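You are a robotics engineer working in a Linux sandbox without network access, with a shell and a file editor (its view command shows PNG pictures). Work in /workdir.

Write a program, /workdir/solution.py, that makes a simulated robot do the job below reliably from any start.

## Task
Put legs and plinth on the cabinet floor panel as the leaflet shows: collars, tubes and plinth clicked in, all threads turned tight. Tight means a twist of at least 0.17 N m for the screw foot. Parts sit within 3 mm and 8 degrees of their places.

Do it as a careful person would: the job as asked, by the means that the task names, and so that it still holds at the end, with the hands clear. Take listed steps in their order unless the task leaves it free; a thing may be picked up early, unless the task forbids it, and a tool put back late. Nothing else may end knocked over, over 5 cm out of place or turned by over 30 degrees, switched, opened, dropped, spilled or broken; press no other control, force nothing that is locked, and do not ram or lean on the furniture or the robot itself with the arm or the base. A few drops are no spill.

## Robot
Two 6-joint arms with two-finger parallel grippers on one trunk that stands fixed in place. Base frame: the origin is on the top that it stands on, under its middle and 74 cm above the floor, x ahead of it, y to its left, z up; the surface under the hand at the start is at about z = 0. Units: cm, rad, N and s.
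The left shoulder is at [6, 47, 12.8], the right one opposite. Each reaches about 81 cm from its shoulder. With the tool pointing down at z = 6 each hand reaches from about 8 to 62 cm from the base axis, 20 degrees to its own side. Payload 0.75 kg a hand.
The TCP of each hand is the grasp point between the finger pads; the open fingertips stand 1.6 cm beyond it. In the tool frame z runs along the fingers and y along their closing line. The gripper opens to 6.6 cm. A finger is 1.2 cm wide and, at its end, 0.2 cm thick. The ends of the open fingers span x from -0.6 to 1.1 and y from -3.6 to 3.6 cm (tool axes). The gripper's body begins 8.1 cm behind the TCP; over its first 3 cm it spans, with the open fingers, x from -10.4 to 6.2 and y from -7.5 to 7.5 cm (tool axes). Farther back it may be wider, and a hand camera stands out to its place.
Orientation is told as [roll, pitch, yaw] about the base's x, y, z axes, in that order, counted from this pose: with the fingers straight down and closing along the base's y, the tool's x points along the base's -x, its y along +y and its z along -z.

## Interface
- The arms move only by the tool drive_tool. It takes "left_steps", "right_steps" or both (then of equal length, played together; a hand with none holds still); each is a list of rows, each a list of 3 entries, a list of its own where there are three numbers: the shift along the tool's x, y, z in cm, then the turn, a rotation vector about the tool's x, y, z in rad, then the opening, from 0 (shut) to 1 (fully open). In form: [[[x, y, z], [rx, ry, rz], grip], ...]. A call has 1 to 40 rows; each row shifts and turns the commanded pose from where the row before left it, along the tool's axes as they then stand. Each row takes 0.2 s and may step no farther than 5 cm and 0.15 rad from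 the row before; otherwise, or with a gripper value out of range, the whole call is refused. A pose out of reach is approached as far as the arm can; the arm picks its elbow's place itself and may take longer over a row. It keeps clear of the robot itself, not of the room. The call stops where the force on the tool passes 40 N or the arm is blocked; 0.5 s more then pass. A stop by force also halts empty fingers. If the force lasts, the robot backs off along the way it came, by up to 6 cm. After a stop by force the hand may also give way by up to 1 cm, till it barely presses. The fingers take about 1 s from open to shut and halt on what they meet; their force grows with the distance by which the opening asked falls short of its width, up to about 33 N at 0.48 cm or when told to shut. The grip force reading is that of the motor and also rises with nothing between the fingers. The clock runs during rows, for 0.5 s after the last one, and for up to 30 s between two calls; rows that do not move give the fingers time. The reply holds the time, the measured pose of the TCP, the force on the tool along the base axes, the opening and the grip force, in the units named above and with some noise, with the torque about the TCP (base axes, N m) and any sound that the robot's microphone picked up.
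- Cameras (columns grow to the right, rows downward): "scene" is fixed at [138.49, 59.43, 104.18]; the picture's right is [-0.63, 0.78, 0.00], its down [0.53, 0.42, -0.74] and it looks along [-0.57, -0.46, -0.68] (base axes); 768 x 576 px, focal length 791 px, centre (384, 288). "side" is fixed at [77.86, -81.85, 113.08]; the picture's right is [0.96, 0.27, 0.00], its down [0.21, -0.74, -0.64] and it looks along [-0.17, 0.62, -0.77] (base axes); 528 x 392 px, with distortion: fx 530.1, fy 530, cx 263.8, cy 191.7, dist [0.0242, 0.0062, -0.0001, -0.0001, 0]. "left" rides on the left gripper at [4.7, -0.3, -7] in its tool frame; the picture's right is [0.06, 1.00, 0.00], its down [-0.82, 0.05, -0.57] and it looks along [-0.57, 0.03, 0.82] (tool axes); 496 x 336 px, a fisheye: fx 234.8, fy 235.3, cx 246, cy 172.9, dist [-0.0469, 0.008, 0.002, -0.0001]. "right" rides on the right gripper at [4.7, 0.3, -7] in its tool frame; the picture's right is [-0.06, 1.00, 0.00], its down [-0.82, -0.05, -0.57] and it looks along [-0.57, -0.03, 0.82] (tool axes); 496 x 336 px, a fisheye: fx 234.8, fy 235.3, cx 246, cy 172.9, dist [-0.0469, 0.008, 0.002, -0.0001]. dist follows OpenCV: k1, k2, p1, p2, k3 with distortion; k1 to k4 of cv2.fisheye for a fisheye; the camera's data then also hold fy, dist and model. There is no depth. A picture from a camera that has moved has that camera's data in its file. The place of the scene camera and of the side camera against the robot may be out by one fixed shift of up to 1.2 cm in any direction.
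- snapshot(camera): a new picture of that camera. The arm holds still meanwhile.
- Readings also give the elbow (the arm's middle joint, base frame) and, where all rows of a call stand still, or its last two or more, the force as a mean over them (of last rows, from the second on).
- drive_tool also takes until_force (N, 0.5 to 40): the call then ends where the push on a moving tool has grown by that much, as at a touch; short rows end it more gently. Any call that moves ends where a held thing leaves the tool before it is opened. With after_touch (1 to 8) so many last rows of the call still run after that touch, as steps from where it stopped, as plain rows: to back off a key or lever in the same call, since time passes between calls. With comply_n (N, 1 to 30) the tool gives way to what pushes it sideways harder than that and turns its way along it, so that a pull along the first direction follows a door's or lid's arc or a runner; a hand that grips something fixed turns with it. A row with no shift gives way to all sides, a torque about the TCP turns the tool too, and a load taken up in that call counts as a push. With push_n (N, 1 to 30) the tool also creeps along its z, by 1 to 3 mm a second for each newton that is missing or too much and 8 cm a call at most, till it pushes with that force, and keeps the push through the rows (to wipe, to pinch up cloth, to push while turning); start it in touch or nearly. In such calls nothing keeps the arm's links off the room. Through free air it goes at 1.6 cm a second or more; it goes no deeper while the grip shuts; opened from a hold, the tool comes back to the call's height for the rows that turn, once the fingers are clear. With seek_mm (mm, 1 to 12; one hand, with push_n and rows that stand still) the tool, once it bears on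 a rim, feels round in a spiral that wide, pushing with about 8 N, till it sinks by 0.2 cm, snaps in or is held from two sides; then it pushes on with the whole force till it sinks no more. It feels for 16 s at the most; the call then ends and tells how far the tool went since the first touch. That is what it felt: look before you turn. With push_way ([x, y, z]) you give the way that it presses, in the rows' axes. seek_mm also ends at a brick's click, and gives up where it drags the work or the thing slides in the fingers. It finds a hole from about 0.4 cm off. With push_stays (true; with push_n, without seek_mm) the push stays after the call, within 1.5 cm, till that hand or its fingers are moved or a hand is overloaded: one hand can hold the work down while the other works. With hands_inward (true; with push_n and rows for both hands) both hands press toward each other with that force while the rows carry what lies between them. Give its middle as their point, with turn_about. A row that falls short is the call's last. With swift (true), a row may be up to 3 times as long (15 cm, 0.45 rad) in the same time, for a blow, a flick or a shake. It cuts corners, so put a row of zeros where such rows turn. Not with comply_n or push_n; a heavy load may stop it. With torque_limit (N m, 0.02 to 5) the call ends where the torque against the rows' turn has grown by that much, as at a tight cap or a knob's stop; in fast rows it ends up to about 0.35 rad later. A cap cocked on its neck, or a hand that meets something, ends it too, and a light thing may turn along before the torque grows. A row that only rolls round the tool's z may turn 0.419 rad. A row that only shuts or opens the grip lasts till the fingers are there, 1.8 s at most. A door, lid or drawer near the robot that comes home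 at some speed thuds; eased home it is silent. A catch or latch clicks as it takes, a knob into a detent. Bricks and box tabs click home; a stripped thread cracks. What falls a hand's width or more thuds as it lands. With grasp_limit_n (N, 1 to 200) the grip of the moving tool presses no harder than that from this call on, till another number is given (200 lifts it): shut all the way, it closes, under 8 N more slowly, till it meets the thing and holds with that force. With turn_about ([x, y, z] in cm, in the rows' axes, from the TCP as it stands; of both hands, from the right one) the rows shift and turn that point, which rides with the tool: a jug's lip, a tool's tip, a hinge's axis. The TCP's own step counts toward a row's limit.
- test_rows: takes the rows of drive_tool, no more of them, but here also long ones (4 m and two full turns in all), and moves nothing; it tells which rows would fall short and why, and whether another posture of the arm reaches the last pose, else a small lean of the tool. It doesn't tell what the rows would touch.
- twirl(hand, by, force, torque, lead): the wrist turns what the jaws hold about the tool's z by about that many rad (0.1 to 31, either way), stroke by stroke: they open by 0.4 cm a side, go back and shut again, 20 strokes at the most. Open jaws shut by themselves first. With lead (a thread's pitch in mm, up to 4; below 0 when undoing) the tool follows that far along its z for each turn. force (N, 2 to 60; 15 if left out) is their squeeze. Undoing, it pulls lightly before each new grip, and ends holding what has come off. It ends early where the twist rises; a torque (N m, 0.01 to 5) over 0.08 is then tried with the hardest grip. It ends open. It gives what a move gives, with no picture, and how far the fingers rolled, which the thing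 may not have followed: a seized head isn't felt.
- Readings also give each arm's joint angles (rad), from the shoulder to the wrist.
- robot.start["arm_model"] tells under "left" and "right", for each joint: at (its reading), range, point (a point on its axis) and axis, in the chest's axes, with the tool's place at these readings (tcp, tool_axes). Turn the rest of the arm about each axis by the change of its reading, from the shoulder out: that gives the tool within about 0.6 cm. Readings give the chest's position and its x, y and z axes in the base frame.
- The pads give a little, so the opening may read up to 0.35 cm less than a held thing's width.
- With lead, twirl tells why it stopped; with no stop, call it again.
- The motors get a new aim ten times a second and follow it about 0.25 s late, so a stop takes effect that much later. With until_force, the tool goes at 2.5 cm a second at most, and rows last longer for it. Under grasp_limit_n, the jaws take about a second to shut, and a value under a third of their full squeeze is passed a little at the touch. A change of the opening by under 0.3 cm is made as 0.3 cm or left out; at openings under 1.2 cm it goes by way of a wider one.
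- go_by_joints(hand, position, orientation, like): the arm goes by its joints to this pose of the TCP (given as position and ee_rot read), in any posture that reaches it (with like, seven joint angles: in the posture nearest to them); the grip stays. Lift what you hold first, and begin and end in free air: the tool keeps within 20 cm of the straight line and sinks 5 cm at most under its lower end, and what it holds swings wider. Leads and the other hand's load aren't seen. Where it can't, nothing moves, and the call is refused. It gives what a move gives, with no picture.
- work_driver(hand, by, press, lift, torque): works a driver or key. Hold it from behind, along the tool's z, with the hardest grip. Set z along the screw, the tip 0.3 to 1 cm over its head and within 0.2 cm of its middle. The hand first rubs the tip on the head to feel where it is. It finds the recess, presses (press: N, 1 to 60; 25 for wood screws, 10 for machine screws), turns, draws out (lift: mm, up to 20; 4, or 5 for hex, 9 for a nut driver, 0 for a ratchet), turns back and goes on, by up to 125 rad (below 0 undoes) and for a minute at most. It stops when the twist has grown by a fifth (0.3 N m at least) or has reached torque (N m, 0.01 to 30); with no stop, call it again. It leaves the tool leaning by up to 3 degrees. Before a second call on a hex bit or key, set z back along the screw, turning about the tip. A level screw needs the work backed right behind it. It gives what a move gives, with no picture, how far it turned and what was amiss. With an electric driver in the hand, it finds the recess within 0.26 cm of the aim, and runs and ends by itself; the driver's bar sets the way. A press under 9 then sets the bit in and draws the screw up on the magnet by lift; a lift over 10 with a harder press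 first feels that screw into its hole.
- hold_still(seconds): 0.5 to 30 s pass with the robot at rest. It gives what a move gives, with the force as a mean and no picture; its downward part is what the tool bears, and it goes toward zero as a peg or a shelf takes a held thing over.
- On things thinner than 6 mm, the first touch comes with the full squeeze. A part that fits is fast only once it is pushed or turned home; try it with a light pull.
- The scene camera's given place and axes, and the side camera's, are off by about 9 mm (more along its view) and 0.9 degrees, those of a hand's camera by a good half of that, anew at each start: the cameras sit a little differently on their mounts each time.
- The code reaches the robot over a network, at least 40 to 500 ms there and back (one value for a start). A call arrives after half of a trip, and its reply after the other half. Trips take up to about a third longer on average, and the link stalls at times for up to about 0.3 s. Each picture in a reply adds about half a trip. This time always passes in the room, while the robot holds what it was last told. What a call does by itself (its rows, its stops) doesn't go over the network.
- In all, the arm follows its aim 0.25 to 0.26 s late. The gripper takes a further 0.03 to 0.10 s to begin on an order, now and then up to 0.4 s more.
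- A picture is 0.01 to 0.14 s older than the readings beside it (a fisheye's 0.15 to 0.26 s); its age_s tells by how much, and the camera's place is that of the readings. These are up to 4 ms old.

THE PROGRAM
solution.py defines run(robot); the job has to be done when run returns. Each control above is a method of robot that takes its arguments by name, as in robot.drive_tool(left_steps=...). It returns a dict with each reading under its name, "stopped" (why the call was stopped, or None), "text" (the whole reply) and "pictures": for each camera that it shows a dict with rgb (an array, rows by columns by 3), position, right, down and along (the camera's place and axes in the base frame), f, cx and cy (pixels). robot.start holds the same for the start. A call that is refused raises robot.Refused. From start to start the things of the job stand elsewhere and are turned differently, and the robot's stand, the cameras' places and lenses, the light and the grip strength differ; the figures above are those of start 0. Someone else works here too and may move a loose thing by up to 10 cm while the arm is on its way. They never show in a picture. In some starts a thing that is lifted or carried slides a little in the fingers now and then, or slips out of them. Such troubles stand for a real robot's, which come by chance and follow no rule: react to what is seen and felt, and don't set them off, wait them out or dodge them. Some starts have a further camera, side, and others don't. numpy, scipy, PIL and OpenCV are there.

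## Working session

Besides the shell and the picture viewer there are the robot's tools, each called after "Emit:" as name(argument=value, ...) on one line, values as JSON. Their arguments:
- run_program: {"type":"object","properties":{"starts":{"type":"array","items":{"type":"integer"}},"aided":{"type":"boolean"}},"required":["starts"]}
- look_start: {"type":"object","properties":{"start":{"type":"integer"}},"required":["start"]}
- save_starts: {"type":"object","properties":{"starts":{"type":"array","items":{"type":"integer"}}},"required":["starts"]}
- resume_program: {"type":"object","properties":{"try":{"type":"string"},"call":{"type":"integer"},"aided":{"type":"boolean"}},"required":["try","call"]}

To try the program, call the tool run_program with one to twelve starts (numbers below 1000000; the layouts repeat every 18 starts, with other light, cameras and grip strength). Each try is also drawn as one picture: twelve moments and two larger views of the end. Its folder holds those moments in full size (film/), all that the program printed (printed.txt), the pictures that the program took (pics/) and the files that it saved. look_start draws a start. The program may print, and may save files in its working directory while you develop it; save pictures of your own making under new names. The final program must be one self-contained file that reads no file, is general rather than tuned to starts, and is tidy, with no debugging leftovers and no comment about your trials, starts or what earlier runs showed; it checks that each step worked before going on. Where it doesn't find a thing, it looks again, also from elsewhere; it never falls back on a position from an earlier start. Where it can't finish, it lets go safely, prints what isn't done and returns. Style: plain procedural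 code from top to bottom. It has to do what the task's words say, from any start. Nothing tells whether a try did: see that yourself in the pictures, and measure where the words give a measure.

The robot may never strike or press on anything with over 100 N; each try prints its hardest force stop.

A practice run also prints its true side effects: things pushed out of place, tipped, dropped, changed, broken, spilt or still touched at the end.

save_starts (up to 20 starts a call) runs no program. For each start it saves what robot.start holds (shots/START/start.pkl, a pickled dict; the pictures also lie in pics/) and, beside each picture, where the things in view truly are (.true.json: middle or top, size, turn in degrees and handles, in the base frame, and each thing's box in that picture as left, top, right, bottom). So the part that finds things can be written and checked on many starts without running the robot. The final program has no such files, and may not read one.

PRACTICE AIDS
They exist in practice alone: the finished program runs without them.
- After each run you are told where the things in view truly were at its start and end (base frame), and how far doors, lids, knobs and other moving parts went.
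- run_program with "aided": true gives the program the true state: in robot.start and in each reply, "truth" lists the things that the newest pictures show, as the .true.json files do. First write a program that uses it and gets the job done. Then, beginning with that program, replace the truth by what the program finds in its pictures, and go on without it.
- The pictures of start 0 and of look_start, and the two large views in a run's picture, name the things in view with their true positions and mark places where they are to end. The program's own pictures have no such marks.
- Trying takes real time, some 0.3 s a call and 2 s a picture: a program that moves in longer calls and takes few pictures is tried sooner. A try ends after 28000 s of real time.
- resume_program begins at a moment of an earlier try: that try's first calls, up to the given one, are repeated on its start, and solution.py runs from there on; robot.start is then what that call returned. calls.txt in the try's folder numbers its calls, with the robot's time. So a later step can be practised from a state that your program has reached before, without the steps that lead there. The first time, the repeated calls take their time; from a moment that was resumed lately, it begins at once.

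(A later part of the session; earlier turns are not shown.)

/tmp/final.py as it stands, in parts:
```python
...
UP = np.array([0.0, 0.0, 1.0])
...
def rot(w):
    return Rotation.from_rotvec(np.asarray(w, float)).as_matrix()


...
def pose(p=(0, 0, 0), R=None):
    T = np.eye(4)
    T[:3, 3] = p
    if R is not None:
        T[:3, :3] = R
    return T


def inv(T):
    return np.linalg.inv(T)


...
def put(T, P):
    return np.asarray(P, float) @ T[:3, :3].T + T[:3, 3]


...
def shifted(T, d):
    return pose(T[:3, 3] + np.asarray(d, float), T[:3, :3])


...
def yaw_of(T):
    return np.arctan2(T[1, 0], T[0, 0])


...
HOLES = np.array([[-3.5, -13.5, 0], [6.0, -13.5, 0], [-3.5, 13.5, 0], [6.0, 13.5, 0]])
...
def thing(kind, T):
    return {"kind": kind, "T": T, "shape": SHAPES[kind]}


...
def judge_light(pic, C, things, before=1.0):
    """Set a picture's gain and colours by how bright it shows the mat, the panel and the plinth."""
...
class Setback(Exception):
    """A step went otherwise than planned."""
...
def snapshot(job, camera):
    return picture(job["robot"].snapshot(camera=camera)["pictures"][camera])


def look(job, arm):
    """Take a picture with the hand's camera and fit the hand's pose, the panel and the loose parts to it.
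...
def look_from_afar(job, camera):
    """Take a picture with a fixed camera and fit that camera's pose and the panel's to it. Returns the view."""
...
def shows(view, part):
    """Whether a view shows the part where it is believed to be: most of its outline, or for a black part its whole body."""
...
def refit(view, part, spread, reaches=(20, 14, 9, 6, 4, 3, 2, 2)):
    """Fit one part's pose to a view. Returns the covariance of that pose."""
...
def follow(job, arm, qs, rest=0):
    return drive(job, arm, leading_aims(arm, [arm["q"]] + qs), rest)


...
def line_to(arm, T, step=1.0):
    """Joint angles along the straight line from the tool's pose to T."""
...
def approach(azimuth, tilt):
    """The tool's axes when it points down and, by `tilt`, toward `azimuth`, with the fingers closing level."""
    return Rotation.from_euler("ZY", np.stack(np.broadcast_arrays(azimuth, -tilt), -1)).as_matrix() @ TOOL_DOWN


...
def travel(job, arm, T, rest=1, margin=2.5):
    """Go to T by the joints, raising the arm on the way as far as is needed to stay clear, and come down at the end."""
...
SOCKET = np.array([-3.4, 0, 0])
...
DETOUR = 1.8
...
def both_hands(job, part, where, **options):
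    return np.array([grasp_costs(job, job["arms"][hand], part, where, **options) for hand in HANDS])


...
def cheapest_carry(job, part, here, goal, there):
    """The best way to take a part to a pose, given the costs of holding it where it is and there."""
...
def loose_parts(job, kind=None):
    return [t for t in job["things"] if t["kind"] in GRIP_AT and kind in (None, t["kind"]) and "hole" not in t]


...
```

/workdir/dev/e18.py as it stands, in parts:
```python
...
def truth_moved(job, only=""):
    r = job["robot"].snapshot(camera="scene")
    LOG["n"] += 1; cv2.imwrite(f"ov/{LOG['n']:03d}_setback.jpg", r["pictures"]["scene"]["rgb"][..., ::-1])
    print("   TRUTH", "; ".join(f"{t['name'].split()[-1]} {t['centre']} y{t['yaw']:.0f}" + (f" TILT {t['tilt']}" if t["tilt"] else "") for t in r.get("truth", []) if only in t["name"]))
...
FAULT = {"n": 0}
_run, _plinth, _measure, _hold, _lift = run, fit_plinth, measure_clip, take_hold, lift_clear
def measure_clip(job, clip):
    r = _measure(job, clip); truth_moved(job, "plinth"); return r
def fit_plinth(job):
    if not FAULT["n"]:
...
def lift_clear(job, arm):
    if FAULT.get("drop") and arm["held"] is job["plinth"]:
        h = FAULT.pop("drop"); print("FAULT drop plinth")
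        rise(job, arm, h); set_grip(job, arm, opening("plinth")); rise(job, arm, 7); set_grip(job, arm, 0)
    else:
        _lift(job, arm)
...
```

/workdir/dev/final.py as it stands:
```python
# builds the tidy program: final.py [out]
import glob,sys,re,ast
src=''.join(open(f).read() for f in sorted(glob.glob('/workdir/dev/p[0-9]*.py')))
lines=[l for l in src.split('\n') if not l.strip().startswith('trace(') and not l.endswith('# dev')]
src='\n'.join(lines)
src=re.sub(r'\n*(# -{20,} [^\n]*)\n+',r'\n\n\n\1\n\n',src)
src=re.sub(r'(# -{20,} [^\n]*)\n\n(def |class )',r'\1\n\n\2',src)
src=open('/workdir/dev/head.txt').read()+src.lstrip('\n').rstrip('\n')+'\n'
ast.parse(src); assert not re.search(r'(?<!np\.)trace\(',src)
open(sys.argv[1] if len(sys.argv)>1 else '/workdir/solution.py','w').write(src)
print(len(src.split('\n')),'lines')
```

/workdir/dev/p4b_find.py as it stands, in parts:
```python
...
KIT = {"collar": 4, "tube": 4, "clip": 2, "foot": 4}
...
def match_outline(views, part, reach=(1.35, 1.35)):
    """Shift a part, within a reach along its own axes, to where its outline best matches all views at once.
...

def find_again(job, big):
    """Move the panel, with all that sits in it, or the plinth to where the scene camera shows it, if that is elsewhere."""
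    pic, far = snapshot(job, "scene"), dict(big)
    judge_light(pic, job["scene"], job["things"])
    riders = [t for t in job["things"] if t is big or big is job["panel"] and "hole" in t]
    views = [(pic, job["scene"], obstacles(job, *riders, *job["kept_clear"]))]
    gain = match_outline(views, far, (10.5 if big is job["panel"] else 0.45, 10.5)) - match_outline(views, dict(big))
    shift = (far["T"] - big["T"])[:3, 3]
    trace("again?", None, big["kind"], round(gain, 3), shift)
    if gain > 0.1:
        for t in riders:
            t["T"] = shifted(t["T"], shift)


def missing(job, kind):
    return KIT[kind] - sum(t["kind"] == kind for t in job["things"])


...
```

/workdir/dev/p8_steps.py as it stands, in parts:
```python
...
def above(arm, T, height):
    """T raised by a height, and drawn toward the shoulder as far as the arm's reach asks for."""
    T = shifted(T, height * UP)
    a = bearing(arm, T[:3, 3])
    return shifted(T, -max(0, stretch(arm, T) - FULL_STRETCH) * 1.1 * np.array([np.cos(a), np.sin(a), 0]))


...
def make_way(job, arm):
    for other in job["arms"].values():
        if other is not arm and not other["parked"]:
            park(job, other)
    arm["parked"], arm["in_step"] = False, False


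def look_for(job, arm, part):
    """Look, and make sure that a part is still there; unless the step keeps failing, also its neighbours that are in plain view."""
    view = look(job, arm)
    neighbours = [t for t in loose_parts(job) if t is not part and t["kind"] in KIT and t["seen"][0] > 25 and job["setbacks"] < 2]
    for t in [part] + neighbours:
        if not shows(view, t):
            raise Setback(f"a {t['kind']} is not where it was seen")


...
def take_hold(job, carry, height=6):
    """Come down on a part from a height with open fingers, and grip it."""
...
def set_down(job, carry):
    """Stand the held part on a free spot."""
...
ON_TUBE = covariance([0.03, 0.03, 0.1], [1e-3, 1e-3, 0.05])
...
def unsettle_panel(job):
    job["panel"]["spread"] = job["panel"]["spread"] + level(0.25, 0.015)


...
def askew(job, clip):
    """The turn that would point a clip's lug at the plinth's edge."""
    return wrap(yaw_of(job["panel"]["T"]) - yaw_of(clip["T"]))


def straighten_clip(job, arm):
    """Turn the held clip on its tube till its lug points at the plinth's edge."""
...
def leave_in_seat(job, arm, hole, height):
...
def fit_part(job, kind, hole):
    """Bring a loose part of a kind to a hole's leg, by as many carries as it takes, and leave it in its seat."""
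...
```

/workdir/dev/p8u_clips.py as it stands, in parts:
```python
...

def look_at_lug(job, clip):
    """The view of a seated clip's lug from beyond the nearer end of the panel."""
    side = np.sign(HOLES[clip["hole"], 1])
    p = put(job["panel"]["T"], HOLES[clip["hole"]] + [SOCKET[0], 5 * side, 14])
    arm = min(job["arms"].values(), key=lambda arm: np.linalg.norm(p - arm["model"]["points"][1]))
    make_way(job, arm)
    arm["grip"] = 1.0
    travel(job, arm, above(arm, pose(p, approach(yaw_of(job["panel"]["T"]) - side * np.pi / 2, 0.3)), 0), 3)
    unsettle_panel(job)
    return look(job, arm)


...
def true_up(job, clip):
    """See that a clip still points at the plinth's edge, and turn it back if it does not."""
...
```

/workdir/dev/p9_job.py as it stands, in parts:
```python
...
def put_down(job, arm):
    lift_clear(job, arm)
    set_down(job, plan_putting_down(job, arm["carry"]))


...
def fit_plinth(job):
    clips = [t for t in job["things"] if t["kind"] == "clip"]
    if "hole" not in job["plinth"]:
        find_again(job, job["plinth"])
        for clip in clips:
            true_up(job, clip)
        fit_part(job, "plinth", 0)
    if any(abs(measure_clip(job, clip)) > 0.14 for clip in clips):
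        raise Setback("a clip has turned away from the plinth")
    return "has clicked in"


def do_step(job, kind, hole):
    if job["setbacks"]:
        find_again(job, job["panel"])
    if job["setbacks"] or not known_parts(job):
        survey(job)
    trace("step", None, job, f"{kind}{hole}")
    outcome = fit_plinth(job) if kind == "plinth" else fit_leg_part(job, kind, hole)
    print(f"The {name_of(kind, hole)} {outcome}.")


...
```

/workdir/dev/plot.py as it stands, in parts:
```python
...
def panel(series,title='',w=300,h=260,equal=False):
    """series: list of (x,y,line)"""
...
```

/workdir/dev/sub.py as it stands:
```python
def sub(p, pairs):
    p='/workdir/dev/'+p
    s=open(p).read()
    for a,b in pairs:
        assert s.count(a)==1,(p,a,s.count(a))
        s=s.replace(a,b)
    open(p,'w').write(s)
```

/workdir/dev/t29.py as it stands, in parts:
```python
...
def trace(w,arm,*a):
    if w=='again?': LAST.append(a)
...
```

```bash
cd /workdir/dev; cat > /tmp/ed3.py <<'E'
import sys; sys.path.insert(0,'/workdir/dev')
from sub import sub
s=open('p4b_find.py').read()
a=s.index('def find_again'); b=s.index('def missing')
s=s[:a]+'''def find_again(views, group, reach, least_gain):
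    """Shift a group of things to where the views show the first of them, if it matches clearly better there."""
    views, far = [(pic, C, [t for t in things if not any(t is g for g in group)]) for pic, C, things in views], dict(group[0])
    gain = match_outline(views, far, reach) - match_outline(views, dict(group[0]), (0.45, 0.45))
    shift = (far["T"] - group[0]["T"])[:3, 3]
    trace("again?", None, group[0]["kind"], round(gain, 3), shift)
    if gain > least_gain:
        for t in group:
            t["T"] = shifted(t["T"], shift)


def find_panel_again(job):
    """Follow the panel, with all that sits in it, if the scene camera shows that it has been moved."""
    pic = snapshot(job, "scene")
    judge_light(pic, job["scene"], job["things"])
    find_again([(pic, job["scene"], job["things"])], [job["panel"]] + [t for t in job["things"] if "hole" in t], (10.5, 10.5), 0.1)


'''+s[b:]
open('p4b_find.py','w').write(s)
open('p8u_clips.py','w').write('''

# ---------------------------------------------------------------- keeping the clips straight for the plinth

def look_at_lug(job, clip):
    """The view of a seated clip's lug from beyond the nearer end of the panel."""
    side = np.sign(HOLES[clip["hole"], 1])
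    p = put(job["panel"]["T"], HOLES[clip["hole"]] + [SOCKET[0], 5 * side, 14])
    arm = min(job["arms"].values(), key=lambda arm: np.linalg.norm(p - arm["model"]["points"][1]))
    make_way(job, arm)
    arm["grip"] = 1.0
    travel(job, arm, above(arm, pose(p, approach(yaw_of(job["panel"]["T"]) - side * np.pi / 2, 0.3)), 0), 3)
    unsettle_panel(job)
    return look(job, arm)


def inspect_clips(job):
    """Look from both ends of the panel which way the clips point. Returns the views, and the clip that is most askew."""
    clips, views = [t for t in job["things"] if t["kind"] == "clip"], [look_from_afar(job, "scene")]
    for clip in clips:
        views.append(look_at_lug(job, clip))
        refit(views[-1], clip, ON_TUBE, (6, 4, 3, 2, 2))
    for clip in clips:
        bare = [(pic, C, [dict(t, shape=t["shape"][:1]) if t is clip else t for t in things]) for pic, C, things in views]
        lugs = [thing("lug", clip["T"] @ pose(R=rot(UP * yaw))) for yaw in np.radians(np.arange(0, 360, 5))]
        scores = np.array([match_outline(bare, lug, (0, 0)) for lug in lugs])
        if scores.max() > max(scores[0] + 0.1, 0.27):
            clip["T"] = lugs[scores.argmax()]["T"]
        trace("lug", None, clip["hole"], 5 * scores.argmax(), round(scores.max(), 2), round(scores[0], 2), "askew", round(np.degrees(askew(job, clip)), 1))
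    return views, max(clips, key=lambda clip: abs(askew(job, clip)))


def turn_clip(job, clip, turn):
    """Grip a seated clip under its foot, and turn it by as much of an angle as one grip allows."""
    here, carries = both_hands(job, clip, clip["T"]), []
    for most in (0.4, 0.8):
        goal = clip["T"] @ pose(R=rot(UP * np.clip(turn, -most, most)))
        carries.append(cheapest_carry(job, clip, here, goal, both_hands(job, clip, goal)))
    carry = carries[int(carries[1]["cost"] < carries[0]["cost"] + DETOUR)]
    if not np.isfinite(carry["cost"]):
        raise Setback("no hand can turn a clip")
    arm = carry["arm"]
    trace("carry", arm, carry)
    take_hold(job, carry, 11)
    follow(job, arm, line_to(arm, pose(clip["T"][:3, 3], carry["goal"][:3, :3]) @ inv(arm["in_hand"])), 1)
    unsettle_panel(job)
    if abs(askew(job, clip)) < 0.15:
        straighten_clip(job, arm)
    leave_in_seat(job, arm, clip["hole"], carry["goal"][2, 3])


def true_up_clips(job):
    """See that both clips still point at the plinth's edge, and turn back any that does not. Returns the last views."""
    for _ in range(10):
        views, clip = inspect_clips(job)
        if abs(askew(job, clip)) < 0.07:
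            return views
        turn_clip(job, clip, askew(job, clip))
    raise Setback("a clip does not get straight")
''')
sub('p8_steps.py',[('''    """Look, and make sure that a part is still there; unless the step keeps failing, also its neighbours that are in plain view."""
    view = look(job, arm)
    neighbours = [t for t in loose_parts(job) if t is not part and t["kind"] in KIT and t["seen"][0] > 25 and job["setbacks"] < 2]
    for t in [part] + neighbours:
        if not shows(view, t):
''','''    """Look, and make sure that a loose part is still there; unless the step keeps failing, also its neighbours in plain view."""
    view = look(job, arm)
    for t in loose_parts(job):
        if (t is part or t["kind"] in KIT and t["seen"][0] > 25 and job["setbacks"] < 2) and not shows(view, t):
''')])
sub('p9_job.py',[('''    clips = [t for t in job["things"] if t["kind"] == "clip"]
    if "hole" not in job["plinth"]:
        find_again(job, job["plinth"])
        for clip in clips:
            true_up(job, clip)
        fit_part(job, "plinth", 0)
    if any(abs(measure_clip(job, clip)) > 0.14 for clip in clips):
''','''    if "hole" not in job["plinth"]:
        find_again(true_up_clips(job), [job["plinth"]], (0.45, 10.5), 0.04)
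        fit_part(job, "plinth", 0)
    if abs(askew(job, inspect_clips(job)[1])) > 0.14:
'''),('''        find_again(job, job["panel"])
''','''        find_panel_again(job)
'''),('''    lift_clear(job, arm)
    set_down(job, plan''','''    lift_clear(job, arm)
    find_panel_again(job)
    set_down(job, plan''')])
sub('e18.py',[('''_run, _plinth, _measure, _hold, _lift = run, fit_plinth, measure_clip, take_hold, lift_clear
def measure_clip(job, clip):
    r = _measure(job, clip); truth_moved(job, "plinth"); return r
''','''_run, _plinth, _measure, _hold, _lift = run, fit_plinth, inspect_clips, take_hold, lift_clear
def inspect_clips(job):
    r = _measure(job); truth_moved(job, "plinth"); return r
'''),('''            measure_clip(job, clip)
''','''            look_at_lug(job, clip)
''')])
E
python3 /tmp/ed3.py; ./build.sh dev/e18.py; python3 final.py /tmp/final.py
```

```text
1924 lines
```

Emit:
run_program(starts=[22,11,16,10,1,19,15,21], aided=true)

```text
start 22: the program ran to its end; ended at 779 s after 478 calls; force stops 0; side effects: none; picture: runs/034_start22/film.png
truly, at the start (base frame, cm): plinth clip middle [63.5, 31.7, 1.7], turned 90.0 degrees; plinth clip middle [63.5, 40.7, 1.7], turned 90.0 degrees; leg collar middle [66.7, -20.5, 2.6], turned 90.0 degrees; leg tube middle [66.7, -29.5, 5.0], turned 90.0 degrees; screw foot middle [52.5, 31.7, 3.0], turned 90.0 degrees; leg collar middle [58.9, -29.5, 2.6], turned 90.0 degrees; leg tube middle [58.9, -20.5, 5.0], turned 90.0 degrees; screw foot middle [43.8, 31.7, 3.0], turned 90.0 degrees; leg collar middle [51.1, -20.5, 2.6], turned 90.0 degrees; leg tube middle [51.1, -29.5, 5.0], turned 90.0 degrees; screw foot middle [52.5, 40.7, 3.0], turned 90.0 degrees; leg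 collar middle [43.3, -29.5, 2.6], turned 90.0 degrees; leg tube middle [43.3, -20.5, 5.0], turned 90.0 degrees; screw foot middle [43.8, 40.7, 3.0], turned 90.0 degrees; plinth middle [42.9, 5.5, 5.5], turned 90.0 degrees; leg leaflet middle [18.5, 4.0, 13.3], turned 98.0 degrees
truly, at the end (base frame, cm): plinth clip middle [54.9, 19.0, 5.9], turned 90.0 degrees; plinth clip middle [54.9, -8.0, 5.9], turned 90.0 degrees; leg collar middle [55.9, 19.0, 3.4], turned 172.0 degrees; leg tube middle [55.8, -8.0, 7.2], turned 113.0 degrees; screw foot middle [52.5, 31.7, 3.0], turned 90.0 degrees; leg collar middle [58.9, -29.5, 2.6], turned 90.0 degrees; leg tube middle [55.9, 19.0, 7.2], turned 158.0 degrees; screw foot middle [43.8, 31.7, 3.0], turned 90.0 degrees; leg collar middle [51.1, -20.5, 2.6], turned 90.0 degrees; leg tube middle [51.1, -29.5, 5.0], turned 90.0 degrees; screw foot middle [55.9, 19.0, 11.5], turned 68.0 degrees; leg collar middle [55.8, -8.0, 3.4], turned 105.0 degrees; leg tube middle [43.3, -20.5, 5.0], turned 90.0 degrees; screw foot middle [55.8, -8.0, 11.5], turned 66.0 degrees; plinth middle [51.2, 5.5, 7.3], turned 90.0 degrees; grey kit board middle [55.0, 5.5, 1.6], turned 90.0 degrees

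start 11: the program ran to its end; ended at 1303 s after 614 calls; force stops 0; side effects: none; picture: runs/034_start11/film.png
truly, at the start (base frame, cm): plinth clip middle [63.5, 31.7, 1.7], turned 90.0 degrees; plinth clip middle [63.5, 40.7, 1.7], turned 90.0 degrees; leg collar middle [66.7, -20.5, 2.6], turned 90.0 degrees; leg tube middle [66.7, -29.5, 5.0], turned 90.0 degrees; screw foot middle [52.5, 31.7, 3.0], turned 90.0 degrees; leg collar middle [58.9, -29.5, 2.6], turned 90.0 degrees; leg tube middle [58.9, -20.5, 5.0], turned 90.0 degrees; screw foot middle [43.8, 31.7, 3.0], turned 90.0 degrees; leg collar middle [51.1, -20.5, 2.6], turned 90.0 degrees; leg tube middle [51.1, -29.5, 5.0], turned 90.0 degrees; screw foot middle [52.5, 40.7, 3.0], turned 90.0 degrees; leg collar middle [43.3, -29.5, 2.6], turned 90.0 degrees; leg tube middle [43.3, -20.5, 5.0], turned 90.0 degrees; screw foot middle [43.8, 40.7, 3.0], turned 90.0 degrees; plinth middle [42.9, 5.5, 5.5], turned 90.0 degrees; leg leaflet middle [21.6, 5.6, 13.3], turned 92.0 degrees
truly, at the end (base frame, cm): plinth clip middle [54.6, -8.1, 5.9], turned 89.0 degrees; plinth clip middle [54.7, 18.8, 5.9], turned 89.0 degrees; leg collar middle [55.8, 18.8, 3.4], turned -173.0 degrees; leg tube middle [55.5, -8.2, 7.2], turned 113.0 degrees; screw foot middle [52.5, 31.7, 3.0], turned 90.0 degrees; leg collar middle [58.9, -29.5, 2.6], turned 90.0 degrees; leg tube middle [55.8, 18.8, 7.2], turned 163.0 degrees; screw foot middle [43.8, 31.7, 3.0], turned 90.0 degrees; leg collar middle [51.1, -20.5, 2.6], turned 90.0 degrees; leg tube middle [51.1, -29.5, 5.0], turned 90.0 degrees; screw foot middle [55.8, 18.8, 11.5], turned 68.0 degrees; leg collar middle [55.5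, -8.2, 3.4], turned 88.0 degrees; leg tube middle [43.3, -20.5, 5.0], turned 90.0 degrees; screw foot middle [55.5, -8.2, 11.5], turned 45.0 degrees; plinth middle [51.1, 5.4, 7.3], turned 90.0 degrees; leg leaflet middle [21.6, 5.6, 13.3], turned 92.0 degrees

start 16: the program ran to its end; ended at 1845 s after 1066 calls; force stops 11, the hardest at 42 N; side effects: none; picture: runs/034_start16/film.png
truly, at the start (base frame, cm): plinth clip middle [63.5, 31.7, 1.7], turned 90.0 degrees; plinth clip middle [63.5, 40.7, 1.7], turned 90.0 degrees; leg collar middle [66.7, -20.5, 2.6], turned 90.0 degrees; leg tube middle [66.7, -29.5, 5.0], turned 90.0 degrees; screw foot middle [52.5, 31.7, 3.0], turned 90.0 degrees; leg collar middle [58.9, -29.5, 2.6], turned 90.0 degrees; leg tube middle [58.9, -20.5, 5.0], turned 90.0 degrees; screw foot middle [43.8, 31.7, 3.0], turned 90.0 degrees; leg collar middle [51.1, -20.5, 2.6], turned 90.0 degrees; leg tube middle [51.1, -29.5, 5.0], turned 90.0 degrees; screw foot middle [52.5, 40.7, 3.0], turned 90.0 degrees; leg collar middle [43.3, -29.5, 2.6], turned 90.0 degrees; leg tube middle [43.3, -20.5, 5.0], turned 90.0 degrees; screw foot middle [43.8, 40.7, 3.0], turned 90.0 degrees; plinth middle [42.9, 5.5, 5.5], turned 90.0 degrees; leg leaflet middle [19.7, 2.4, 13.3], turned 95.0 degrees
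truly, at the end (base frame, cm): plinth clip middle [54.7, -8.0, 5.9], turned 90.0 degrees; plinth clip middle [54.9, 19.0, 5.9], turned 90.0 degrees; leg collar middle [55.8, 19.0, 3.4], turned 172.0 degrees; leg tube middle [55.7, -8.0, 7.2], turned 114.0 degrees; screw foot middle [52.5, 31.7, 3.0], turned 90.0 degrees; leg collar middle [58.9, -29.5, 2.6], turned 90.0 degrees; leg tube middle [55.8, 19.0, 7.2], turned 155.0 degrees; screw foot middle [43.8, 31.7, 3.0], turned 90.0 degrees; leg collar middle [51.1, -20.5, 2.6], turned 90.0 degrees; leg tube middle [51.1, -29.5, 5.0], turned 90.0 degrees; screw foot middle [55.7, -8.0, 11.5], turned 23.0 degrees; leg collar middle [55.7, -8.0, 3.4], turned 104.0 degrees; leg tube middle [43.3, -20.5, 5.0], turned 90.0 degrees; screw foot middle [55.9, 19.0, 11.5], turned 68.0 degrees; plinth middle [36.3, 5.3, 3.4], turned 87.0 degrees; grey kit board middle [55.0, 5.5, 1.6], turned 90.0 degrees

start 10: the program ran to its end; ended at 1073 s after 585 calls; force stops 0; side effects: none; picture: runs/034_start10/film.png
truly, at the start (base frame, cm): plinth clip middle [63.5, 31.7, 1.7], turned 90.0 degrees; plinth clip middle [63.5, 40.7, 1.7], turned 90.0 degrees; leg collar middle [66.7, -20.5, 2.6], turned 90.0 degrees; leg tube middle [66.7, -29.5, 5.0], turned 90.0 degrees; screw foot middle [52.5, 31.7, 3.0], turned 90.0 degrees; leg collar middle [58.9, -29.5, 2.6], turned 90.0 degrees; leg tube middle [58.9, -20.5, 5.0], turned 90.0 degrees; screw foot middle [43.8, 31.7, 3.0], turned 90.0 degrees; leg collar middle [51.1, -20.5, 2.6], turned 90.0 degrees; leg tube middle [51.1, -29.5, 5.0], turned 90.0 degrees; screw foot middle [52.5, 40.7, 3.0], turned 90.0 degrees; leg collar middle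 [43.3, -29.5, 2.6], turned 90.0 degrees; leg tube middle [43.3, -20.5, 5.0], turned 90.0 degrees; screw foot middle [43.8, 40.7, 3.0], turned 90.0 degrees; plinth middle [42.9, 5.5, 5.5], turned 90.0 degrees
truly, at the end (base frame, cm): plinth clip middle [54.6, -8.1, 5.9], turned 90.0 degrees; plinth clip middle [54.7, 18.9, 5.9], turned 88.0 degrees; leg collar middle [55.7, 18.9, 3.4], turned -167.0 degrees; leg tube middle [55.5, -8.1, 7.2], turned 114.0 degrees; screw foot middle [52.5, 31.7, 3.0], turned 90.0 degrees; leg collar middle [58.9, -29.5, 2.6], turned 90.0 degrees; leg tube middle [55.7, 18.9, 7.2], turned 156.0 degrees; screw foot middle [43.8, 31.7, 3.0], turned 90.0 degrees; leg collar middle [51.1, -20.5, 2.6], turned 90.0 degrees; leg tube middle [51.1, -29.5, 5.0], turned 90.0 degrees; screw foot middle [55.7, 18.9, 11.5], turned 68.0 degrees; leg collar middle [55.5, -8.1, 3.4], turned 97.0 degrees; leg tube middle [43.3, -20.5, 5.0], turned 90.0 degrees; screw foot middle [55.5, -8.0, 11.5], turned 46.0 degrees; plinth middle [51.0, 5.5, 7.3], turned 90.0 degrees; leg leaflet middle [22.3, 6.9, 13.3], turned 86.0 degrees

start 1: the program ran to its end; ended at 1147 s after 651 calls; force stops 0; side effects: none; picture: runs/034_start1/film.png
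truly, at the start (base frame, cm): plinth clip middle [63.5, 31.7, 1.7], turned 90.0 degrees; plinth clip middle [63.5, 40.7, 1.7], turned 90.0 degrees; leg collar middle [66.7, -20.5, 2.6], turned 90.0 degrees; leg tube middle [66.7, -29.5, 5.0], turned 90.0 degrees; screw foot middle [52.5, 31.7, 3.0], turned 90.0 degrees; leg collar middle [58.9, -29.5, 2.6], turned 90.0 degrees; leg tube middle [58.9, -20.5, 5.0], turned 90.0 degrees; screw foot middle [43.8, 31.7, 3.0], turned 90.0 degrees; leg collar middle [51.1, -20.5, 2.6], turned 90.0 degrees; leg tube middle [51.1, -29.5, 5.0], turned 90.0 degrees; screw foot middle [52.5, 40.7, 3.0], turned 90.0 degrees; leg collar middle [43.3, -29.5, 2.6], turned 90.0 degrees; leg tube middle [43.3, -20.5, 5.0], turned 90.0 degrees; screw foot middle [43.8, 40.7, 3.0], turned 90.0 degrees; plinth middle [42.9, 5.5, 5.5], turned 90.0 degrees; leg leaflet middle [22.1, 3.2, 13.3], turned 86.0 degrees
truly, at the end (base frame, cm): plinth clip middle [54.6, -8.1, 5.9], turned 90.0 degrees; plinth clip middle [54.6, 19.0, 5.9], turned 88.0 degrees; leg collar middle [66.7, -20.5, 2.6], turned 90.0 degrees; leg tube middle [55.6, -8.1, 7.2], turned 113.0 degrees; screw foot middle [52.5, 31.7, 3.0], turned 90.0 degrees; leg collar middle [55.6, -8.1, 3.4], turned 109.0 degrees; leg tube middle [55.7, 18.9, 7.2], turned 150.0 degrees; screw foot middle [43.8, 31.7, 3.0], turned 90.0 degrees; leg collar middle [51.1, -20.5, 2.6], turned 90.0 degrees; leg tube middle [42.9, -39.1, 4.1], turned 97.0 degrees; screw foot middle [55.6, 18.9, 11.5], turned 69.0 degrees; leg collar middle [55.7, 18.9, 3.4], turned 118.0 degrees; leg tube middle [43.3, -20.5, 5.0], turned 90.0 degrees; screw foot middle [55.6, -8.1, 11.5], turned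 68.0 degrees; plinth middle [51.0, 5.5, 7.3], turned 90.0 degrees; grey kit board middle [55.0, 5.5, 1.6], turned 90.0 degrees

start 19: the program ran to its end; ended at 1713 s after 970 calls; force stops 11, the hardest at 43 N; side effects: none; picture: runs/034_start19/film.png
truly, at the start (base frame, cm): plinth clip middle [63.5, 31.7, 1.7], turned 90.0 degrees; plinth clip middle [63.5, 40.7, 1.7], turned 90.0 degrees; leg collar middle [66.7, -20.5, 2.6], turned 90.0 degrees; leg tube middle [66.7, -29.5, 5.0], turned 90.0 degrees; screw foot middle [52.5, 31.7, 3.0], turned 90.0 degrees; leg collar middle [58.9, -29.5, 2.6], turned 90.0 degrees; leg tube middle [58.9, -20.5, 5.0], turned 90.0 degrees; screw foot middle [43.8, 31.7, 3.0], turned 90.0 degrees; leg collar middle [51.1, -20.5, 2.6], turned 90.0 degrees; leg tube middle [51.1, -29.5, 5.0], turned 90.0 degrees; screw foot middle [52.5, 40.7, 3.0], turned 90.0 degrees; leg collar middle [43.3, -29.5, 2.6], turned 90.0 degrees; leg tube middle [43.3, -20.5, 5.0], turned 90.0 degrees; screw foot middle [43.8, 40.7, 3.0], turned 90.0 degrees; plinth middle [42.9, 5.5, 5.5], turned 90.0 degrees; leg leaflet middle [22.1, 3.2, 13.3], turned 86.0 degrees
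truly, at the end (base frame, cm): plinth clip middle [54.7, -8.0, 5.9], turned 90.0 degrees; plinth clip middle [54.8, 18.9, 5.9], turned 91.0 degrees; leg collar middle [55.7, 19.0, 3.4], turned 164.0 degrees; leg tube middle [55.6, -8.0, 7.2], turned 112.0 degrees; screw foot middle [52.5, 31.7, 3.0], turned 90.0 degrees; leg collar middle [58.9, -29.5, 2.6], turned 90.0 degrees; leg tube middle [55.7, 19.0, 7.2], turned 173.0 degrees; screw foot middle [43.8, 31.7, 3.0], turned 90.0 degrees; leg collar middle [51.1, -20.5, 2.6], turned 90.0 degrees; leg tube middle [51.1, -29.5, 5.0], turned 90.0 degrees; screw foot middle [55.6, -8.0, 11.5], turned 25.0 degrees; leg collar middle [55.6, -8.0, 3.4], turned 105.0 degrees; leg tube middle [43.3, -20.5, 5.0], turned 90.0 degrees; screw foot middle [55.7, 19.0, 11.5], turned 68.0 degrees; plinth middle [42.9, 5.4, 5.5], turned 90.0 degrees; grey kit board middle [55.0, 5.5, 1.6], turned 90.0 degrees

start 15: the program ran to its end; ended at 840 s after 495 calls; force stops 0; side effects: none; picture: runs/034_start15/film.png
truly, at the start (base frame, cm): plinth clip middle [63.5, 31.7, 1.7], turned 90.0 degrees; plinth clip middle [63.5, 40.7, 1.7], turned 90.0 degrees; leg collar middle [66.7, -20.5, 2.6], turned 90.0 degrees; leg tube middle [66.7, -29.5, 5.0], turned 90.0 degrees; screw foot middle [52.5, 31.7, 3.0], turned 90.0 degrees; leg collar middle [58.9, -29.5, 2.6], turned 90.0 degrees; leg tube middle [58.9, -20.5, 5.0], turned 90.0 degrees; screw foot middle [43.8, 31.7, 3.0], turned 90.0 degrees; leg collar middle [51.1, -20.5, 2.6], turned 90.0 degrees; leg tube middle [51.1, -29.5, 5.0], turned 90.0 degrees; screw foot middle [52.5, 40.7, 3.0], turned 90.0 degrees; leg collar middle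 [43.3, -29.5, 2.6], turned 90.0 degrees; leg tube middle [43.3, -20.5, 5.0], turned 90.0 degrees; screw foot middle [43.8, 40.7, 3.0], turned 90.0 degrees; plinth middle [42.9, 5.5, 5.5], turned 90.0 degrees; leg leaflet middle [20.5, 8.5, 13.3], turned 82.0 degrees
truly, at the end (base frame, cm): plinth clip middle [54.9, 19.0, 5.9], turned 90.0 degrees; plinth clip middle [54.8, -8.0, 5.9], turned 89.0 degrees; leg collar middle [55.9, 19.0, 3.4], turned 150.0 degrees; leg tube middle [55.7, -8.0, 7.2], turned 113.0 degrees; screw foot middle [52.6, 31.7, 3.0], turned 90.0 degrees; leg collar middle [58.9, -29.5, 2.6], turned 90.0 degrees; leg tube middle [55.9, 19.0, 7.2], turned 179.0 degrees; screw foot middle [43.9, 31.7, 3.0], turned 90.0 degrees; leg collar middle [51.1, -20.5, 2.6], turned 90.0 degrees; leg tube middle [51.1, -29.5, 5.0], turned 90.0 degrees; screw foot middle [55.9, 19.0, 11.5], turned 67.0 degrees; leg collar middle [55.7, -8.0, 3.4], turned 83.0 degrees; leg tube middle [43.3, -20.5, 5.0], turned 90.0 degrees; screw foot middle [55.7, -8.0, 11.5], turned 59.0 degrees; plinth middle [51.2, 5.5, 7.3], turned 90.0 degrees; leg leaflet middle [20.5, 8.5, 13.3], turned 82.0 degrees

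start 21: the program ran to its end; ended at 1256 s after 617 calls; force stops 1, the hardest at 40 N; side effects: none; picture: runs/034_start21/film.png
truly, at the start (base frame, cm): plinth clip middle [63.5, 31.7, 1.7], turned 90.0 degrees; plinth clip middle [63.5, 40.7, 1.7], turned 90.0 degrees; leg collar middle [66.7, -20.5, 2.6], turned 90.0 degrees; leg tube middle [66.7, -29.5, 5.0], turned 90.0 degrees; screw foot middle [52.5, 31.7, 3.0], turned 90.0 degrees; leg collar middle [58.9, -29.5, 2.6], turned 90.0 degrees; leg tube middle [58.9, -20.5, 5.0], turned 90.0 degrees; screw foot middle [43.8, 31.7, 3.0], turned 90.0 degrees; leg collar middle [51.1, -20.5, 2.6], turned 90.0 degrees; leg tube middle [51.1, -29.5, 5.0], turned 90.0 degrees; screw foot middle [52.5, 40.7, 3.0], turned 90.0 degrees; leg collar middle [43.3, -29.5, 2.6], turned 90.0 degrees; leg tube middle [43.3, -20.5, 5.0], turned 90.0 degrees; screw foot middle [43.8, 40.7, 3.0], turned 90.0 degrees; plinth middle [42.9, 5.5, 5.5], turned 90.0 degrees; leg leaflet middle [20.8, 3.4, 13.3], turned 79.0 degrees
truly, at the end (base frame, cm): plinth clip middle [54.7, 18.6, 5.9], turned 108.0 degrees; plinth clip middle [54.2, -8.0, 5.9], turned 88.0 degrees; leg collar middle [55.6, 18.9, 3.4], turned 156.0 degrees; leg tube middle [55.3, -8.1, 7.2], turned 112.0 degrees; screw foot middle [52.5, 31.7, 3.0], turned 90.0 degrees; leg collar middle [58.9, -29.5, 2.6], turned 90.0 degrees; leg tube middle [55.6, 18.9, 7.2], turned 116.0 degrees; screw foot middle [43.8, 31.7, 3.0], turned 90.0 degrees; leg collar middle [51.1, -20.5, 2.6], turned 90.0 degrees; leg tube middle [51.1, -29.5, 5.0], turned 90.0 degrees; screw foot middle [55.6, 18.9, 11.5], turned 66.0 degrees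; leg collar middle [55.3, -8.1, 3.4], turned 105.0 degrees; leg tube middle [43.3, -20.5, 5.0], turned 90.0 degrees; screw foot middle [55.3, -8.1, 11.5], turned 98.0 degrees; plinth middle [50.8, 5.5, 7.3], turned 90.0 degrees; grey kit board middle [55.0, 5.5, 1.6], turned 90.0 degrees
```

```bash
cd /workdir/runs; for s in 22 11 16 10 1 19 15 21; do echo "=== $s $(head -1 034_start$s/log.txt)"; awk '/FAULT done/{f=1} f' 034_start$s/log.txt | grep -E "^  lug|FAULT|Setback|CARRY|again\?|pressed|Not done|Legs|Traceback|Error" | sed -E 's/pressed ([01]).*/P\1/; s/CARRY t=\S+ (\w+) (\w+).*/\1 \2/; s/ askew / a/' | tr '\n' '|' | sed 's/  */ /g' | cut -c1-900; echo; grep -c "Setback" 034_start$s/log.txt; done
```

```text
=== 22 MODE 0 (45, -10)
FAULT done| lug 2 350 0.48 0.22 a10.8| lug 0 45 0.64 0.03 a-45.2|right clip| lug 2 0 0.47 0.47 a9.3| lug 0 0 0.61 0.61 a-0.3|left clip| lug 2 0 0.41 0.41 a-0.1| lug 0 0 0.54 0.54 a-0.3| again? plinth 0.0 [ 0.15 -0. 0. ]|left plinth| P1| lug 2 355 0.31 0.14 a4.7| lug 0 0 0.27 0.27 a0.2|Legs and plinth are fitted.|

0
=== 11 MODE 1 (-60, 100)
FAULT done| lug 0 300 0.56 0.05 a57.6| lug 2 100 0.35 0.11 a-100.0|left clip| lug 0 0 0.59 0.59 a59.6| lug 2 0 0.57 0.57 a-53.4|right clip| lug 0 5 0.54 0.48 a37.5| lug 2 0 0.57 0.57 a-53.0|left clip| lug 0 0 0.57 0.57 a37.4| lug 2 0 0.49 0.49 a0.2|right clip| lug 0 0 0.55 0.55 a-0.9| lug 2 0 0.49 0.49 a0.2| again? plinth 0.0 [0. 0. 0.]|left plinth|FAULT drop plinth|Setback: a plinth has slipped out of the left hand.| again? panel 0.0 [-0. -0.15 0. ]| lug 0 5 0.55 0.48 a-0.8| lug 2 0 0.49 0.49 a0.2| again? plinth 0.0 [0. 0. 0.]|left plinth| P1| lug 0 5 0.21 0.1 a0.8| lug 2 0 0.31 0.31 a1.7|Legs and plinth are fitted.|

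2
=== 16 MODE 2 (170, 7)
FAULT done| lug 0 170 0.58 0.06 a-170.0| lug 2 5 0.44 0.28 a-6.5|right clip| lug 0 0 0.57 0.57 a-125.3| lug 2 0 0.44 0.44 a-8.1|right clip| lug 0 0 0.58 0.58 a-79.9| lug 2 0 0.49 0.49 a-8.0|right clip| lug 0 0 0.7 0.7 a-33.8| lug 2 0 0.46 0.46 a-8.1|right clip| lug 0 0 0.62 0.62 a-0.1| lug 2 0 0.45 0.45 a-8.0|left clip| lug 0 0 0.64 0.64 a0.1| lug 2 0 0.46 0.46 a0.4| again? plinth 0.048 [0.12 2.4 0. ]|left plinth| P0| P0| P0| P0| P0| P0| P0| P0| P0| P0| P0|Setback: a plinth does not go into its seat.| again? panel 0.0 [0.3 0.3 0. ]|Setback: something lies where a plinth was to stand.| again? panel 0.0 [0.3 0.3 0. ]| lug 0 0 0.63 0.63 a0.0| lug 2 0 0.49 0.49 a-0.2| again? plinth 0.091 [ 0.66 -10.34 -0.01]|Setback: no hand can take a plinth to its place.| again? panel 0.0 [0.15 0.3 0. ]| lug 0 0 0.63 0.63 a-0.3| lug 2 0 0.5 0.5 a-0.4| again? plinth 0.07 [ 0.18 -10.5 -0.01]|Setback: no hand

8
=== 10 MODE 3 (-110, 25)
FAULT done| lug 0 250 0.44 0.07 a109.0| lug 2 25 0.6 0.16 a-25.3|right clip| lug 0 0 0.6 0.6 a62.1| lug 2 0 0.62 0.62 a-25.8|right clip| lug 0 0 0.59 0.59 a37.7| lug 2 0 0.63 0.63 a-25.4|right clip| lug 0 5 0.6 0.5 a-5.9| lug 2 0 0.62 0.62 a-25.5|left clip| lug 0 5 0.55 0.46 a-1.1| lug 2 0 0.59 0.59 a0.7| again? plinth 0.0 [0. 0. 0.]|left plinth|Setback: a plinth has slipped out of the left hand.| again? panel 0.0 [ 0. -0.15 0. ]| lug 0 5 0.62 0.53 a-1.0| lug 2 0 0.59 0.59 a-0.1| again? plinth 0.0 [-0.15 -0. -0. ]|left plinth| P1| lug 0 105 0.24 0.14 a-0.5| lug 2 355 0.34 0.29 a0.5|Legs and plinth are fitted.|

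1
=== 1 MODE 4 (-8, 45)
FAULT done| lug 0 5 0.59 0.48 a2.4| lug 2 45 0.58 0.1 a-43.7|left clip| lug 0 5 0.59 0.53 a8.4| lug 2 0 0.51 0.51 a-0.4|right clip| lug 0 5 0.63 0.41 a-4.6| lug 2 0 0.52 0.52 a1.1|right clip| lug 0 5 0.62 0.51 a-5.0| lug 2 0 0.56 0.56 a1.2|right clip| lug 0 0 0.6 0.6 a-0.5| lug 2 0 0.55 0.55 a1.4| again? plinth 0.0 [-0.15 0. -0. ]|left plinth|FAULT drop plinth|Setback: a plinth has slipped out of the left hand.| again? panel 0.0 [-0. -0.45 -0. ]| lug 0 5 0.62 0.48 a-5.5| lug 2 0 0.54 0.54 a1.4|right clip| lug 0 5 0.62 0.49 a-4.9| lug 2 0 0.53 0.53 a1.7|right clip| lug 0 5 0.62 0.53 a-0.3| lug 2 0 0.56 0.56 a1.5| again? plinth 0.0 [-0.15 0. -0. ]|left plinth| P1| lug 0 0 0.22 0.22 a0.1| lug 2 0 0.24 0.24 a3.0|Legs and plinth are fitted.|

2
=== 19 MODE 5 (-25, -150)
FAULT done| lug 0 335 0.62 0.14 a24.7| lug 2 215 0.53 0.18 a146.3|left clip| lug 0 0 0.63 0.63 a24.1| lug 2 0 0.5 0.5 a101.9|left clip| lug 0 0 0.67 0.67 a24.0| lug 2 0 0.6 0.6 a56.6|left clip| lug 0 0 0.68 0.68 a23.9| lug 2 0 0.49 0.49 a10.9|right clip| lug 0 0 0.65 0.65 a0.1| lug 2 315 0.61 0.0 a55.6|left clip| lug 0 0 0.63 0.63 a0.3| lug 2 0 0.46 0.46 a9.9|left clip| lug 0 0 0.57 0.57 a0.1| lug 2 0 0.43 0.43 a-0.1| again? plinth 0.054 [0.17 3.15 0. ]|left plinth| P0| P0| P0| P0| P0| P0| P0| P0| P0| P0| P0|Setback: a plinth does not go into its seat.| again? panel 0.0 [0. 0.15 0. ]|Setback: something lies where a plinth was to stand.| again? panel 0.0 [0. 0.15 0. ]| lug 0 315 0.58 0.04 a44.2| lug 2 350 0.52 0.23 a9.8|right clip| lug 0 0 0.58 0.58 a0.4| lug 2 0 0.53 0.53 a9.1|left clip| lug 0 0 0.58 0.58 a0.3| lug 2 0 0.45 0.45 a-1.0| again? plinth 0.031 [0.15 0.75 0. ]|Setback: no hand

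6
=== 15 MODE 6 (80, -45)
FAULT done| lug 2 315 0.52 0.03 a46.4| lug 0 75 0.61 0.09 a-77.9|right clip| lug 2 0 0.51 0.51 a44.5| lug 0 0 0.73 0.73 a-31.0|left clip| lug 2 0 0.53 0.53 a-1.1| lug 0 0 0.72 0.72 a-31.2|right clip| lug 2 0 0.5 0.5 a-0.9| lug 0 0 0.62 0.62 a0.6| again? plinth 0.0 [0.15 0. 0. ]|left plinth| P1| lug 2 355 0.27 0.24 a-0.7| lug 0 0 0.27 0.27 a0.7|Legs and plinth are fitted.|

0
=== 21 MODE 7 (20, -85)
FAULT done| lug 2 275 0.44 0.09 a85.4| lug 0 20 0.66 0.18 a-20.4|left clip| lug 2 0 0.53 0.53 a42.5| lug 0 0 0.64 0.64 a-19.9|left clip| lug 2 355 0.45 0.41 a0.4| lug 0 0 0.68 0.68 a-19.9|right clip| lug 2 355 0.43 0.43 a0.9| lug 0 0 0.58 0.58 a-0.3| again? plinth 0.0 [0. 0. 0.]|left plinth|FAULT drop plinth|Setback: a plinth has slipped out of the left hand.| again? panel 0.0 [ 0.3 0.14 -0. ]| lug 2 350 0.47 0.16 a10.5| lug 0 0 0.58 0.58 a-0.3|left clip| lug 2 350 0.42 0.13 a0.6| lug 0 0 0.61 0.61 a-0.7| again? plinth 0.0 [0. 0. 0.]|left plinth| P0| P1| lug 2 15 0.26 0.18 a0.6| lug 0 0 0.29 0.29 a2.1|Legs and plinth are fitted.|

1
```

```bash
cd /workdir/runs; awk '/FAULT drop plinth/{f=1} f' 034_start21/log.txt | sed -E 's/(TRUTH.{130}).*/\1/' | grep -v "found\|shows" | cut -c1-190 | head -90
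```

```text
FAULT drop plinth
Setback: a plinth has slipped out of the left hand.
   TRUTH clip [54.7, 18.8, 5.9] y90; clip [54.5, -8.2, 5.9] y90; collar [55.6, 18.8, 3.4] y157; tube [55.4, -8.2, 7.2] y112; foot [52.5, 3
  again? panel 0.0 [ 0.3   0.14 -0.  ]
  look #150 t=1034.5 seen [771. 663.] change [-0.  -0.2 -0.5] [ 0.1  0.  -0.1] gain 1.48
  look #151 t=1042.4 seen [314. 252.] change [-0.02  0.01  0.02] [-0. -0. -0.] gain 1.33
  look #152 t=1047.0 seen [283. 212.] change [-0.06  0.1   0.02] [ 0.1 -0.  -0.1] gain 1.35
  look #153 t=1055.3 seen [362. 279.] change [ 0.07 -0.05  0.  ] [ 0.1  0.2 -0. ] gain 1.44
  look #154 t=1060.0 seen [229. 207.] change [-0.04 -0.01  0.04] [ 0.  -0.1  0. ] gain 1.27
  look #155 t=1063.5 seen [770. 666.] change [-0.02 -0.15 -0.58] [ 0.1  0.1 -0.1] gain 1.48
CHECKPOINT before_plinth0x t 1069.7
  look #156 t=1063.5 seen [955. 823.] change [-0.02 -0.16 -0.6 ] [ 0.1  0.1 -0.1] gain 1.48
  look #157 t=1076.8 seen [744. 613.] change [-0.04  0.1  -0.01] [ 0. -0.  0.] gain 1.26
  refit #158 t=1076.8 seen [167. 124.] change [ 0.01 -0.   -0.01] [0.  0.  0.4] gain 1.26
  look #159 t=1087.9 seen [714. 605.] change [-0.01 -0.16 -0.01] [-0.  -0.1  0.1] gain 1.16
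  refit #160 t=1087.9 seen [167. 130.] change [ 0.02  0.   -0.  ] [-0.  0. -0.] gain 1.16
  lug 2 350 0.47 0.16 askew 10.5
  lug 0 0 0.58 0.58 askew -0.3
   TRUTH clip [54.7, 18.8, 5.9] y90; clip [54.5, -8.2, 5.9] y90; plinth [42.9, 5.6, 5.5] y90
CARRY t=1087.9 left clip [53.94 19.8   5.2 ] -> [53.94 19.8   5.2 ] {'cost': 0.4, 'tilt': 0.7, 'from': 6.15, 'to': 6.15}
  look #162 t=1101.0 seen [211. 183.] change [ 0.08 -0.17  0.06] [-0.  0. -0.] gain 1.37
  look #163 t=1104.9 seen [220. 127.] change [ 0.02 -0.02  0.  ] [0.  0.1 0. ] gain 1.18
    trim [ 0.03  0.24 -0.35] [-0.1  0.1  0.3]
  look #164 t=1107.8 seen [259. 116.] change [-0.01  0.01 -0.  ] [0. 0. 0.] gain 1.28
    trim [0.22 0.01 0.08] [-0.1  0.1  0.1]
    trim [ 0.05 -0.01  0.09] [0.1 0.4 0.1]
  took clip 4.27 [159.98  39.99] [0.95 0.   1.64]
  look #165 t=1114.3 seen [96. 80.] change [ 0.  0. -0.] [ 0. -0. -0.] gain 1.42
  refit #166 t=1114.3 seen [134.  18.] change [-0.01 -0.01 -0.01] [0.  0.3 0.2] gain 1.42
  clip off -0.636668139306505
  look #167 t=1117.8 seen [235.  84.] change [-0.    0.   -0.03] [ 0.  0. -0.] gain 1.54
  refit #168 t=1117.8 seen [144.  33.] change [ 0.02 -0.03  0.  ] [0.  0.  0.5] gain 1.54
  clip is [ 0.02 -0.03  0.12  0.   -0.    0.02]
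  look #169 t=1122.4 seen [955. 828.] change [ 0.01 -0.24 -0.56] [ 0.1  0.  -0.1] gain 1.46
  look #170 t=1131.4 seen [745. 576.] change [ 0.05  0.08 -0.01] [-0.  -0.1  0. ] gain 1.22
  refit #171 t=1131.4 seen [167. 120.] change [0.03 0.   0.03] [0.  0.  8.1] gain 1.22
  look #172 t=1142.4 seen [663. 538.] change [-0.01 -0.06  0.02] [ 0. -0.  0.] gain 1.27
  refit #173 t=1142.4 seen [131. 104.] change [ 0.02 -0.    0.01] [-0.   0.   0.5] gain 1.27
  lug 2 350 0.42 0.13 askew 0.6
  lug 0 0 0.61 0.61 askew -0.7
   TRUTH clip [54.7, 18.6, 5.9] y100; clip [54.5, -8.2, 5.9] y90; plinth [43.0, 5.6, 5.5] y90
  again? plinth 0.0 [0. 0. 0.]
CARRY t=1142.4 left plinth [42.31  6.68  3.61] -> [50.39  6.27  5.42] {'cost': 0.93, 'tilt': 0.5, 'from': 4.71, 'to': 4.71}
  look #175 t=1156.2 seen [350. 291.] change [ 0.02 -0.11  0.03] [-0.1 -0.  -0.2] gain 0.94
  look #176 t=1159.2 seen [290. 239.] change [ 0.01 -0.01 -0.01] [ 0.   0.1 -0.1] gain 0.96
    trim [ 0.09 -0.06 -0.19] [0.2 0.4 0.3]
  look #177 t=1162.3 seen [220. 151.] change [0.02 0.   0.  ] [ 0.   0.1 -0. ] gain 1.01
    trim [ 0.02  0.07 -0.34] [ 0.  -0.   0.3]
    trim [-0.23 -0.12 -0.01] [-0.3  0.4 -0. ]
    trim [ 0.04  0.08 -0.03] [ 0.3 -0.3 -0.1]
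  took plinth 1.15 [67.23 37.89] [3.02 2.2  5.42]
  look #178 t=1172.3 seen [104.  74.] change [ 0.01 -0.03 -0.  ] [-0.1  0.   0. ] gain 1.06
  refit #179 t=1172.3 seen [24.  1.] change [ 0. -0.  0.] [-0.1  0.   0. ] gain 1.06
  look #180 t=1172.3 seen [846. 692.] change [-0.01 -0.21 -0.47] [ 0.1  0.  -0.1] gain 1.46
  refit #181 t=1172.3 seen [86. 65.] change [-0.01  0.17  0.06] [ 0.1 -0.   0.1] gain 1.44
CHECKPOINT plinth0_0 t 1176.7
    trim [ 0.08 -0.12 -0.  ] [-0.6 -0.4  0.2]
    trim [-0.02 -0.07  0.  ] [-0.4 -0.2  0. ]
  landed plinth [-0.05  0.05 -0.62  0.01  0.01 -0.  ]
  lowered [-0.01 -0.01  0.69 -0.   -0.01 -0.  ]
  press [-0.01 -0.04  0.65] [13.6  -8.23 17.39]
  press [ 0.13 -0.18  0.65] [-20.06  15.01  -1.4 ]
  press [ 0.11 -0.18  0.61] [ 4.5  -3.98 16.91]
  press [ 0.11 -0.19  0.61] [-4.09  1.98 15.29]
  press [ 0.09 -0.18  0.58] [ 15.8  -11.64  28.64]
  press [ 0.08 -0.14  0.59] [-16.06  11.26  11.41]
  press [ 0.08 -0.16  0.56] [11.47 -7.96 32.69]
  press [ 0.07 -0.16  0.57] [ 9.53 -6.53 29.5 ]
  press [ 0.08 -0.14  0.56] [-8.65  6.34 22.72]
  drive t 1200.8 [48.22  6.25 12.18] F [-17.5, 11.9, -6.0] w 1.15 stopped in row 3 (left hand): the force on the tool passed its limit at 40 N (the readings []
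  pressed 0 [ 0.03 -0.1   0.62] [9.85, -6.68, 35.16]
  look #182 t=1208.2 seen [92. 69.] change [ 0.   -0.   -0.01] [-0.  0.  0.] gain 1.12
    trim [-0.06 -0.08 -0.  ] [-0.6 -0.5  0.2]
    trim [-0.08 -0.07 -0.  ] [-0.5 -0.5  0. ]
  landed plinth [-0.17  0.09 -1.35  0.01  0.03  0.  ]
  lowered [-0.22  0.04 -0.01  0.    0.    0.  ]
  press [-0.23  0.03 -0.04] [-17.36  11.38   0.11]
  press [-0.22  0.01 -0.09] [-9.93  6.54 10.57]
  drive t 1221.3 [48.04  6.35 11.47] F [20.1, -14.5, 27.4] w 1.15  ['heard: snap']
  pressed 1 [-0.19  0.01 -0.1 ] [17.71, -13.13, 26.24]
  look #183 t=1228.3 seen [940. 768.] change [-0.06 -0.05 -0.86] [ 0.   0.2 -0. ] gain 1.48
  look #184 t=1234.5 seen [648. 455.] change [-0.    0.01  0.03] [ 0.  -0.   0.1] gain 1.45
  refit #185 t=1234.5 seen [107.  49.] change [0.   0.   0.01] [0. 0. 0.] gain 1.45
  look #186 t=1245.5 seen [655. 382.] change [-0.02  0.01 -0.03] [ 0.   0.1 -0. ] gain 1.42
  refit #187 t=1245.5 seen [105.  72.] change [-0.01 -0.    0.01] [-0.  -0.  -2.8] gain 1.42
  lug 2 15 0.26 0.18 askew 0.6
  lug 0 0 0.29 0.29 askew 2.1
   TRUTH clip [54.7, 18.6, 5.9] y108; clip [54.2, -8.0, 5.9] y88; plinth [50.8, 5.5, 7.3] y90
The plinth has clicked in.
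   TRUTH clip [54.7, 18.6, 5.9] y108; clip [54.2, -8.0, 5.9] y88; collar [55.6, 18.9, 3.4] y156; tube [55.3, -8.1, 7.2] y112; foot [52.5, 
```

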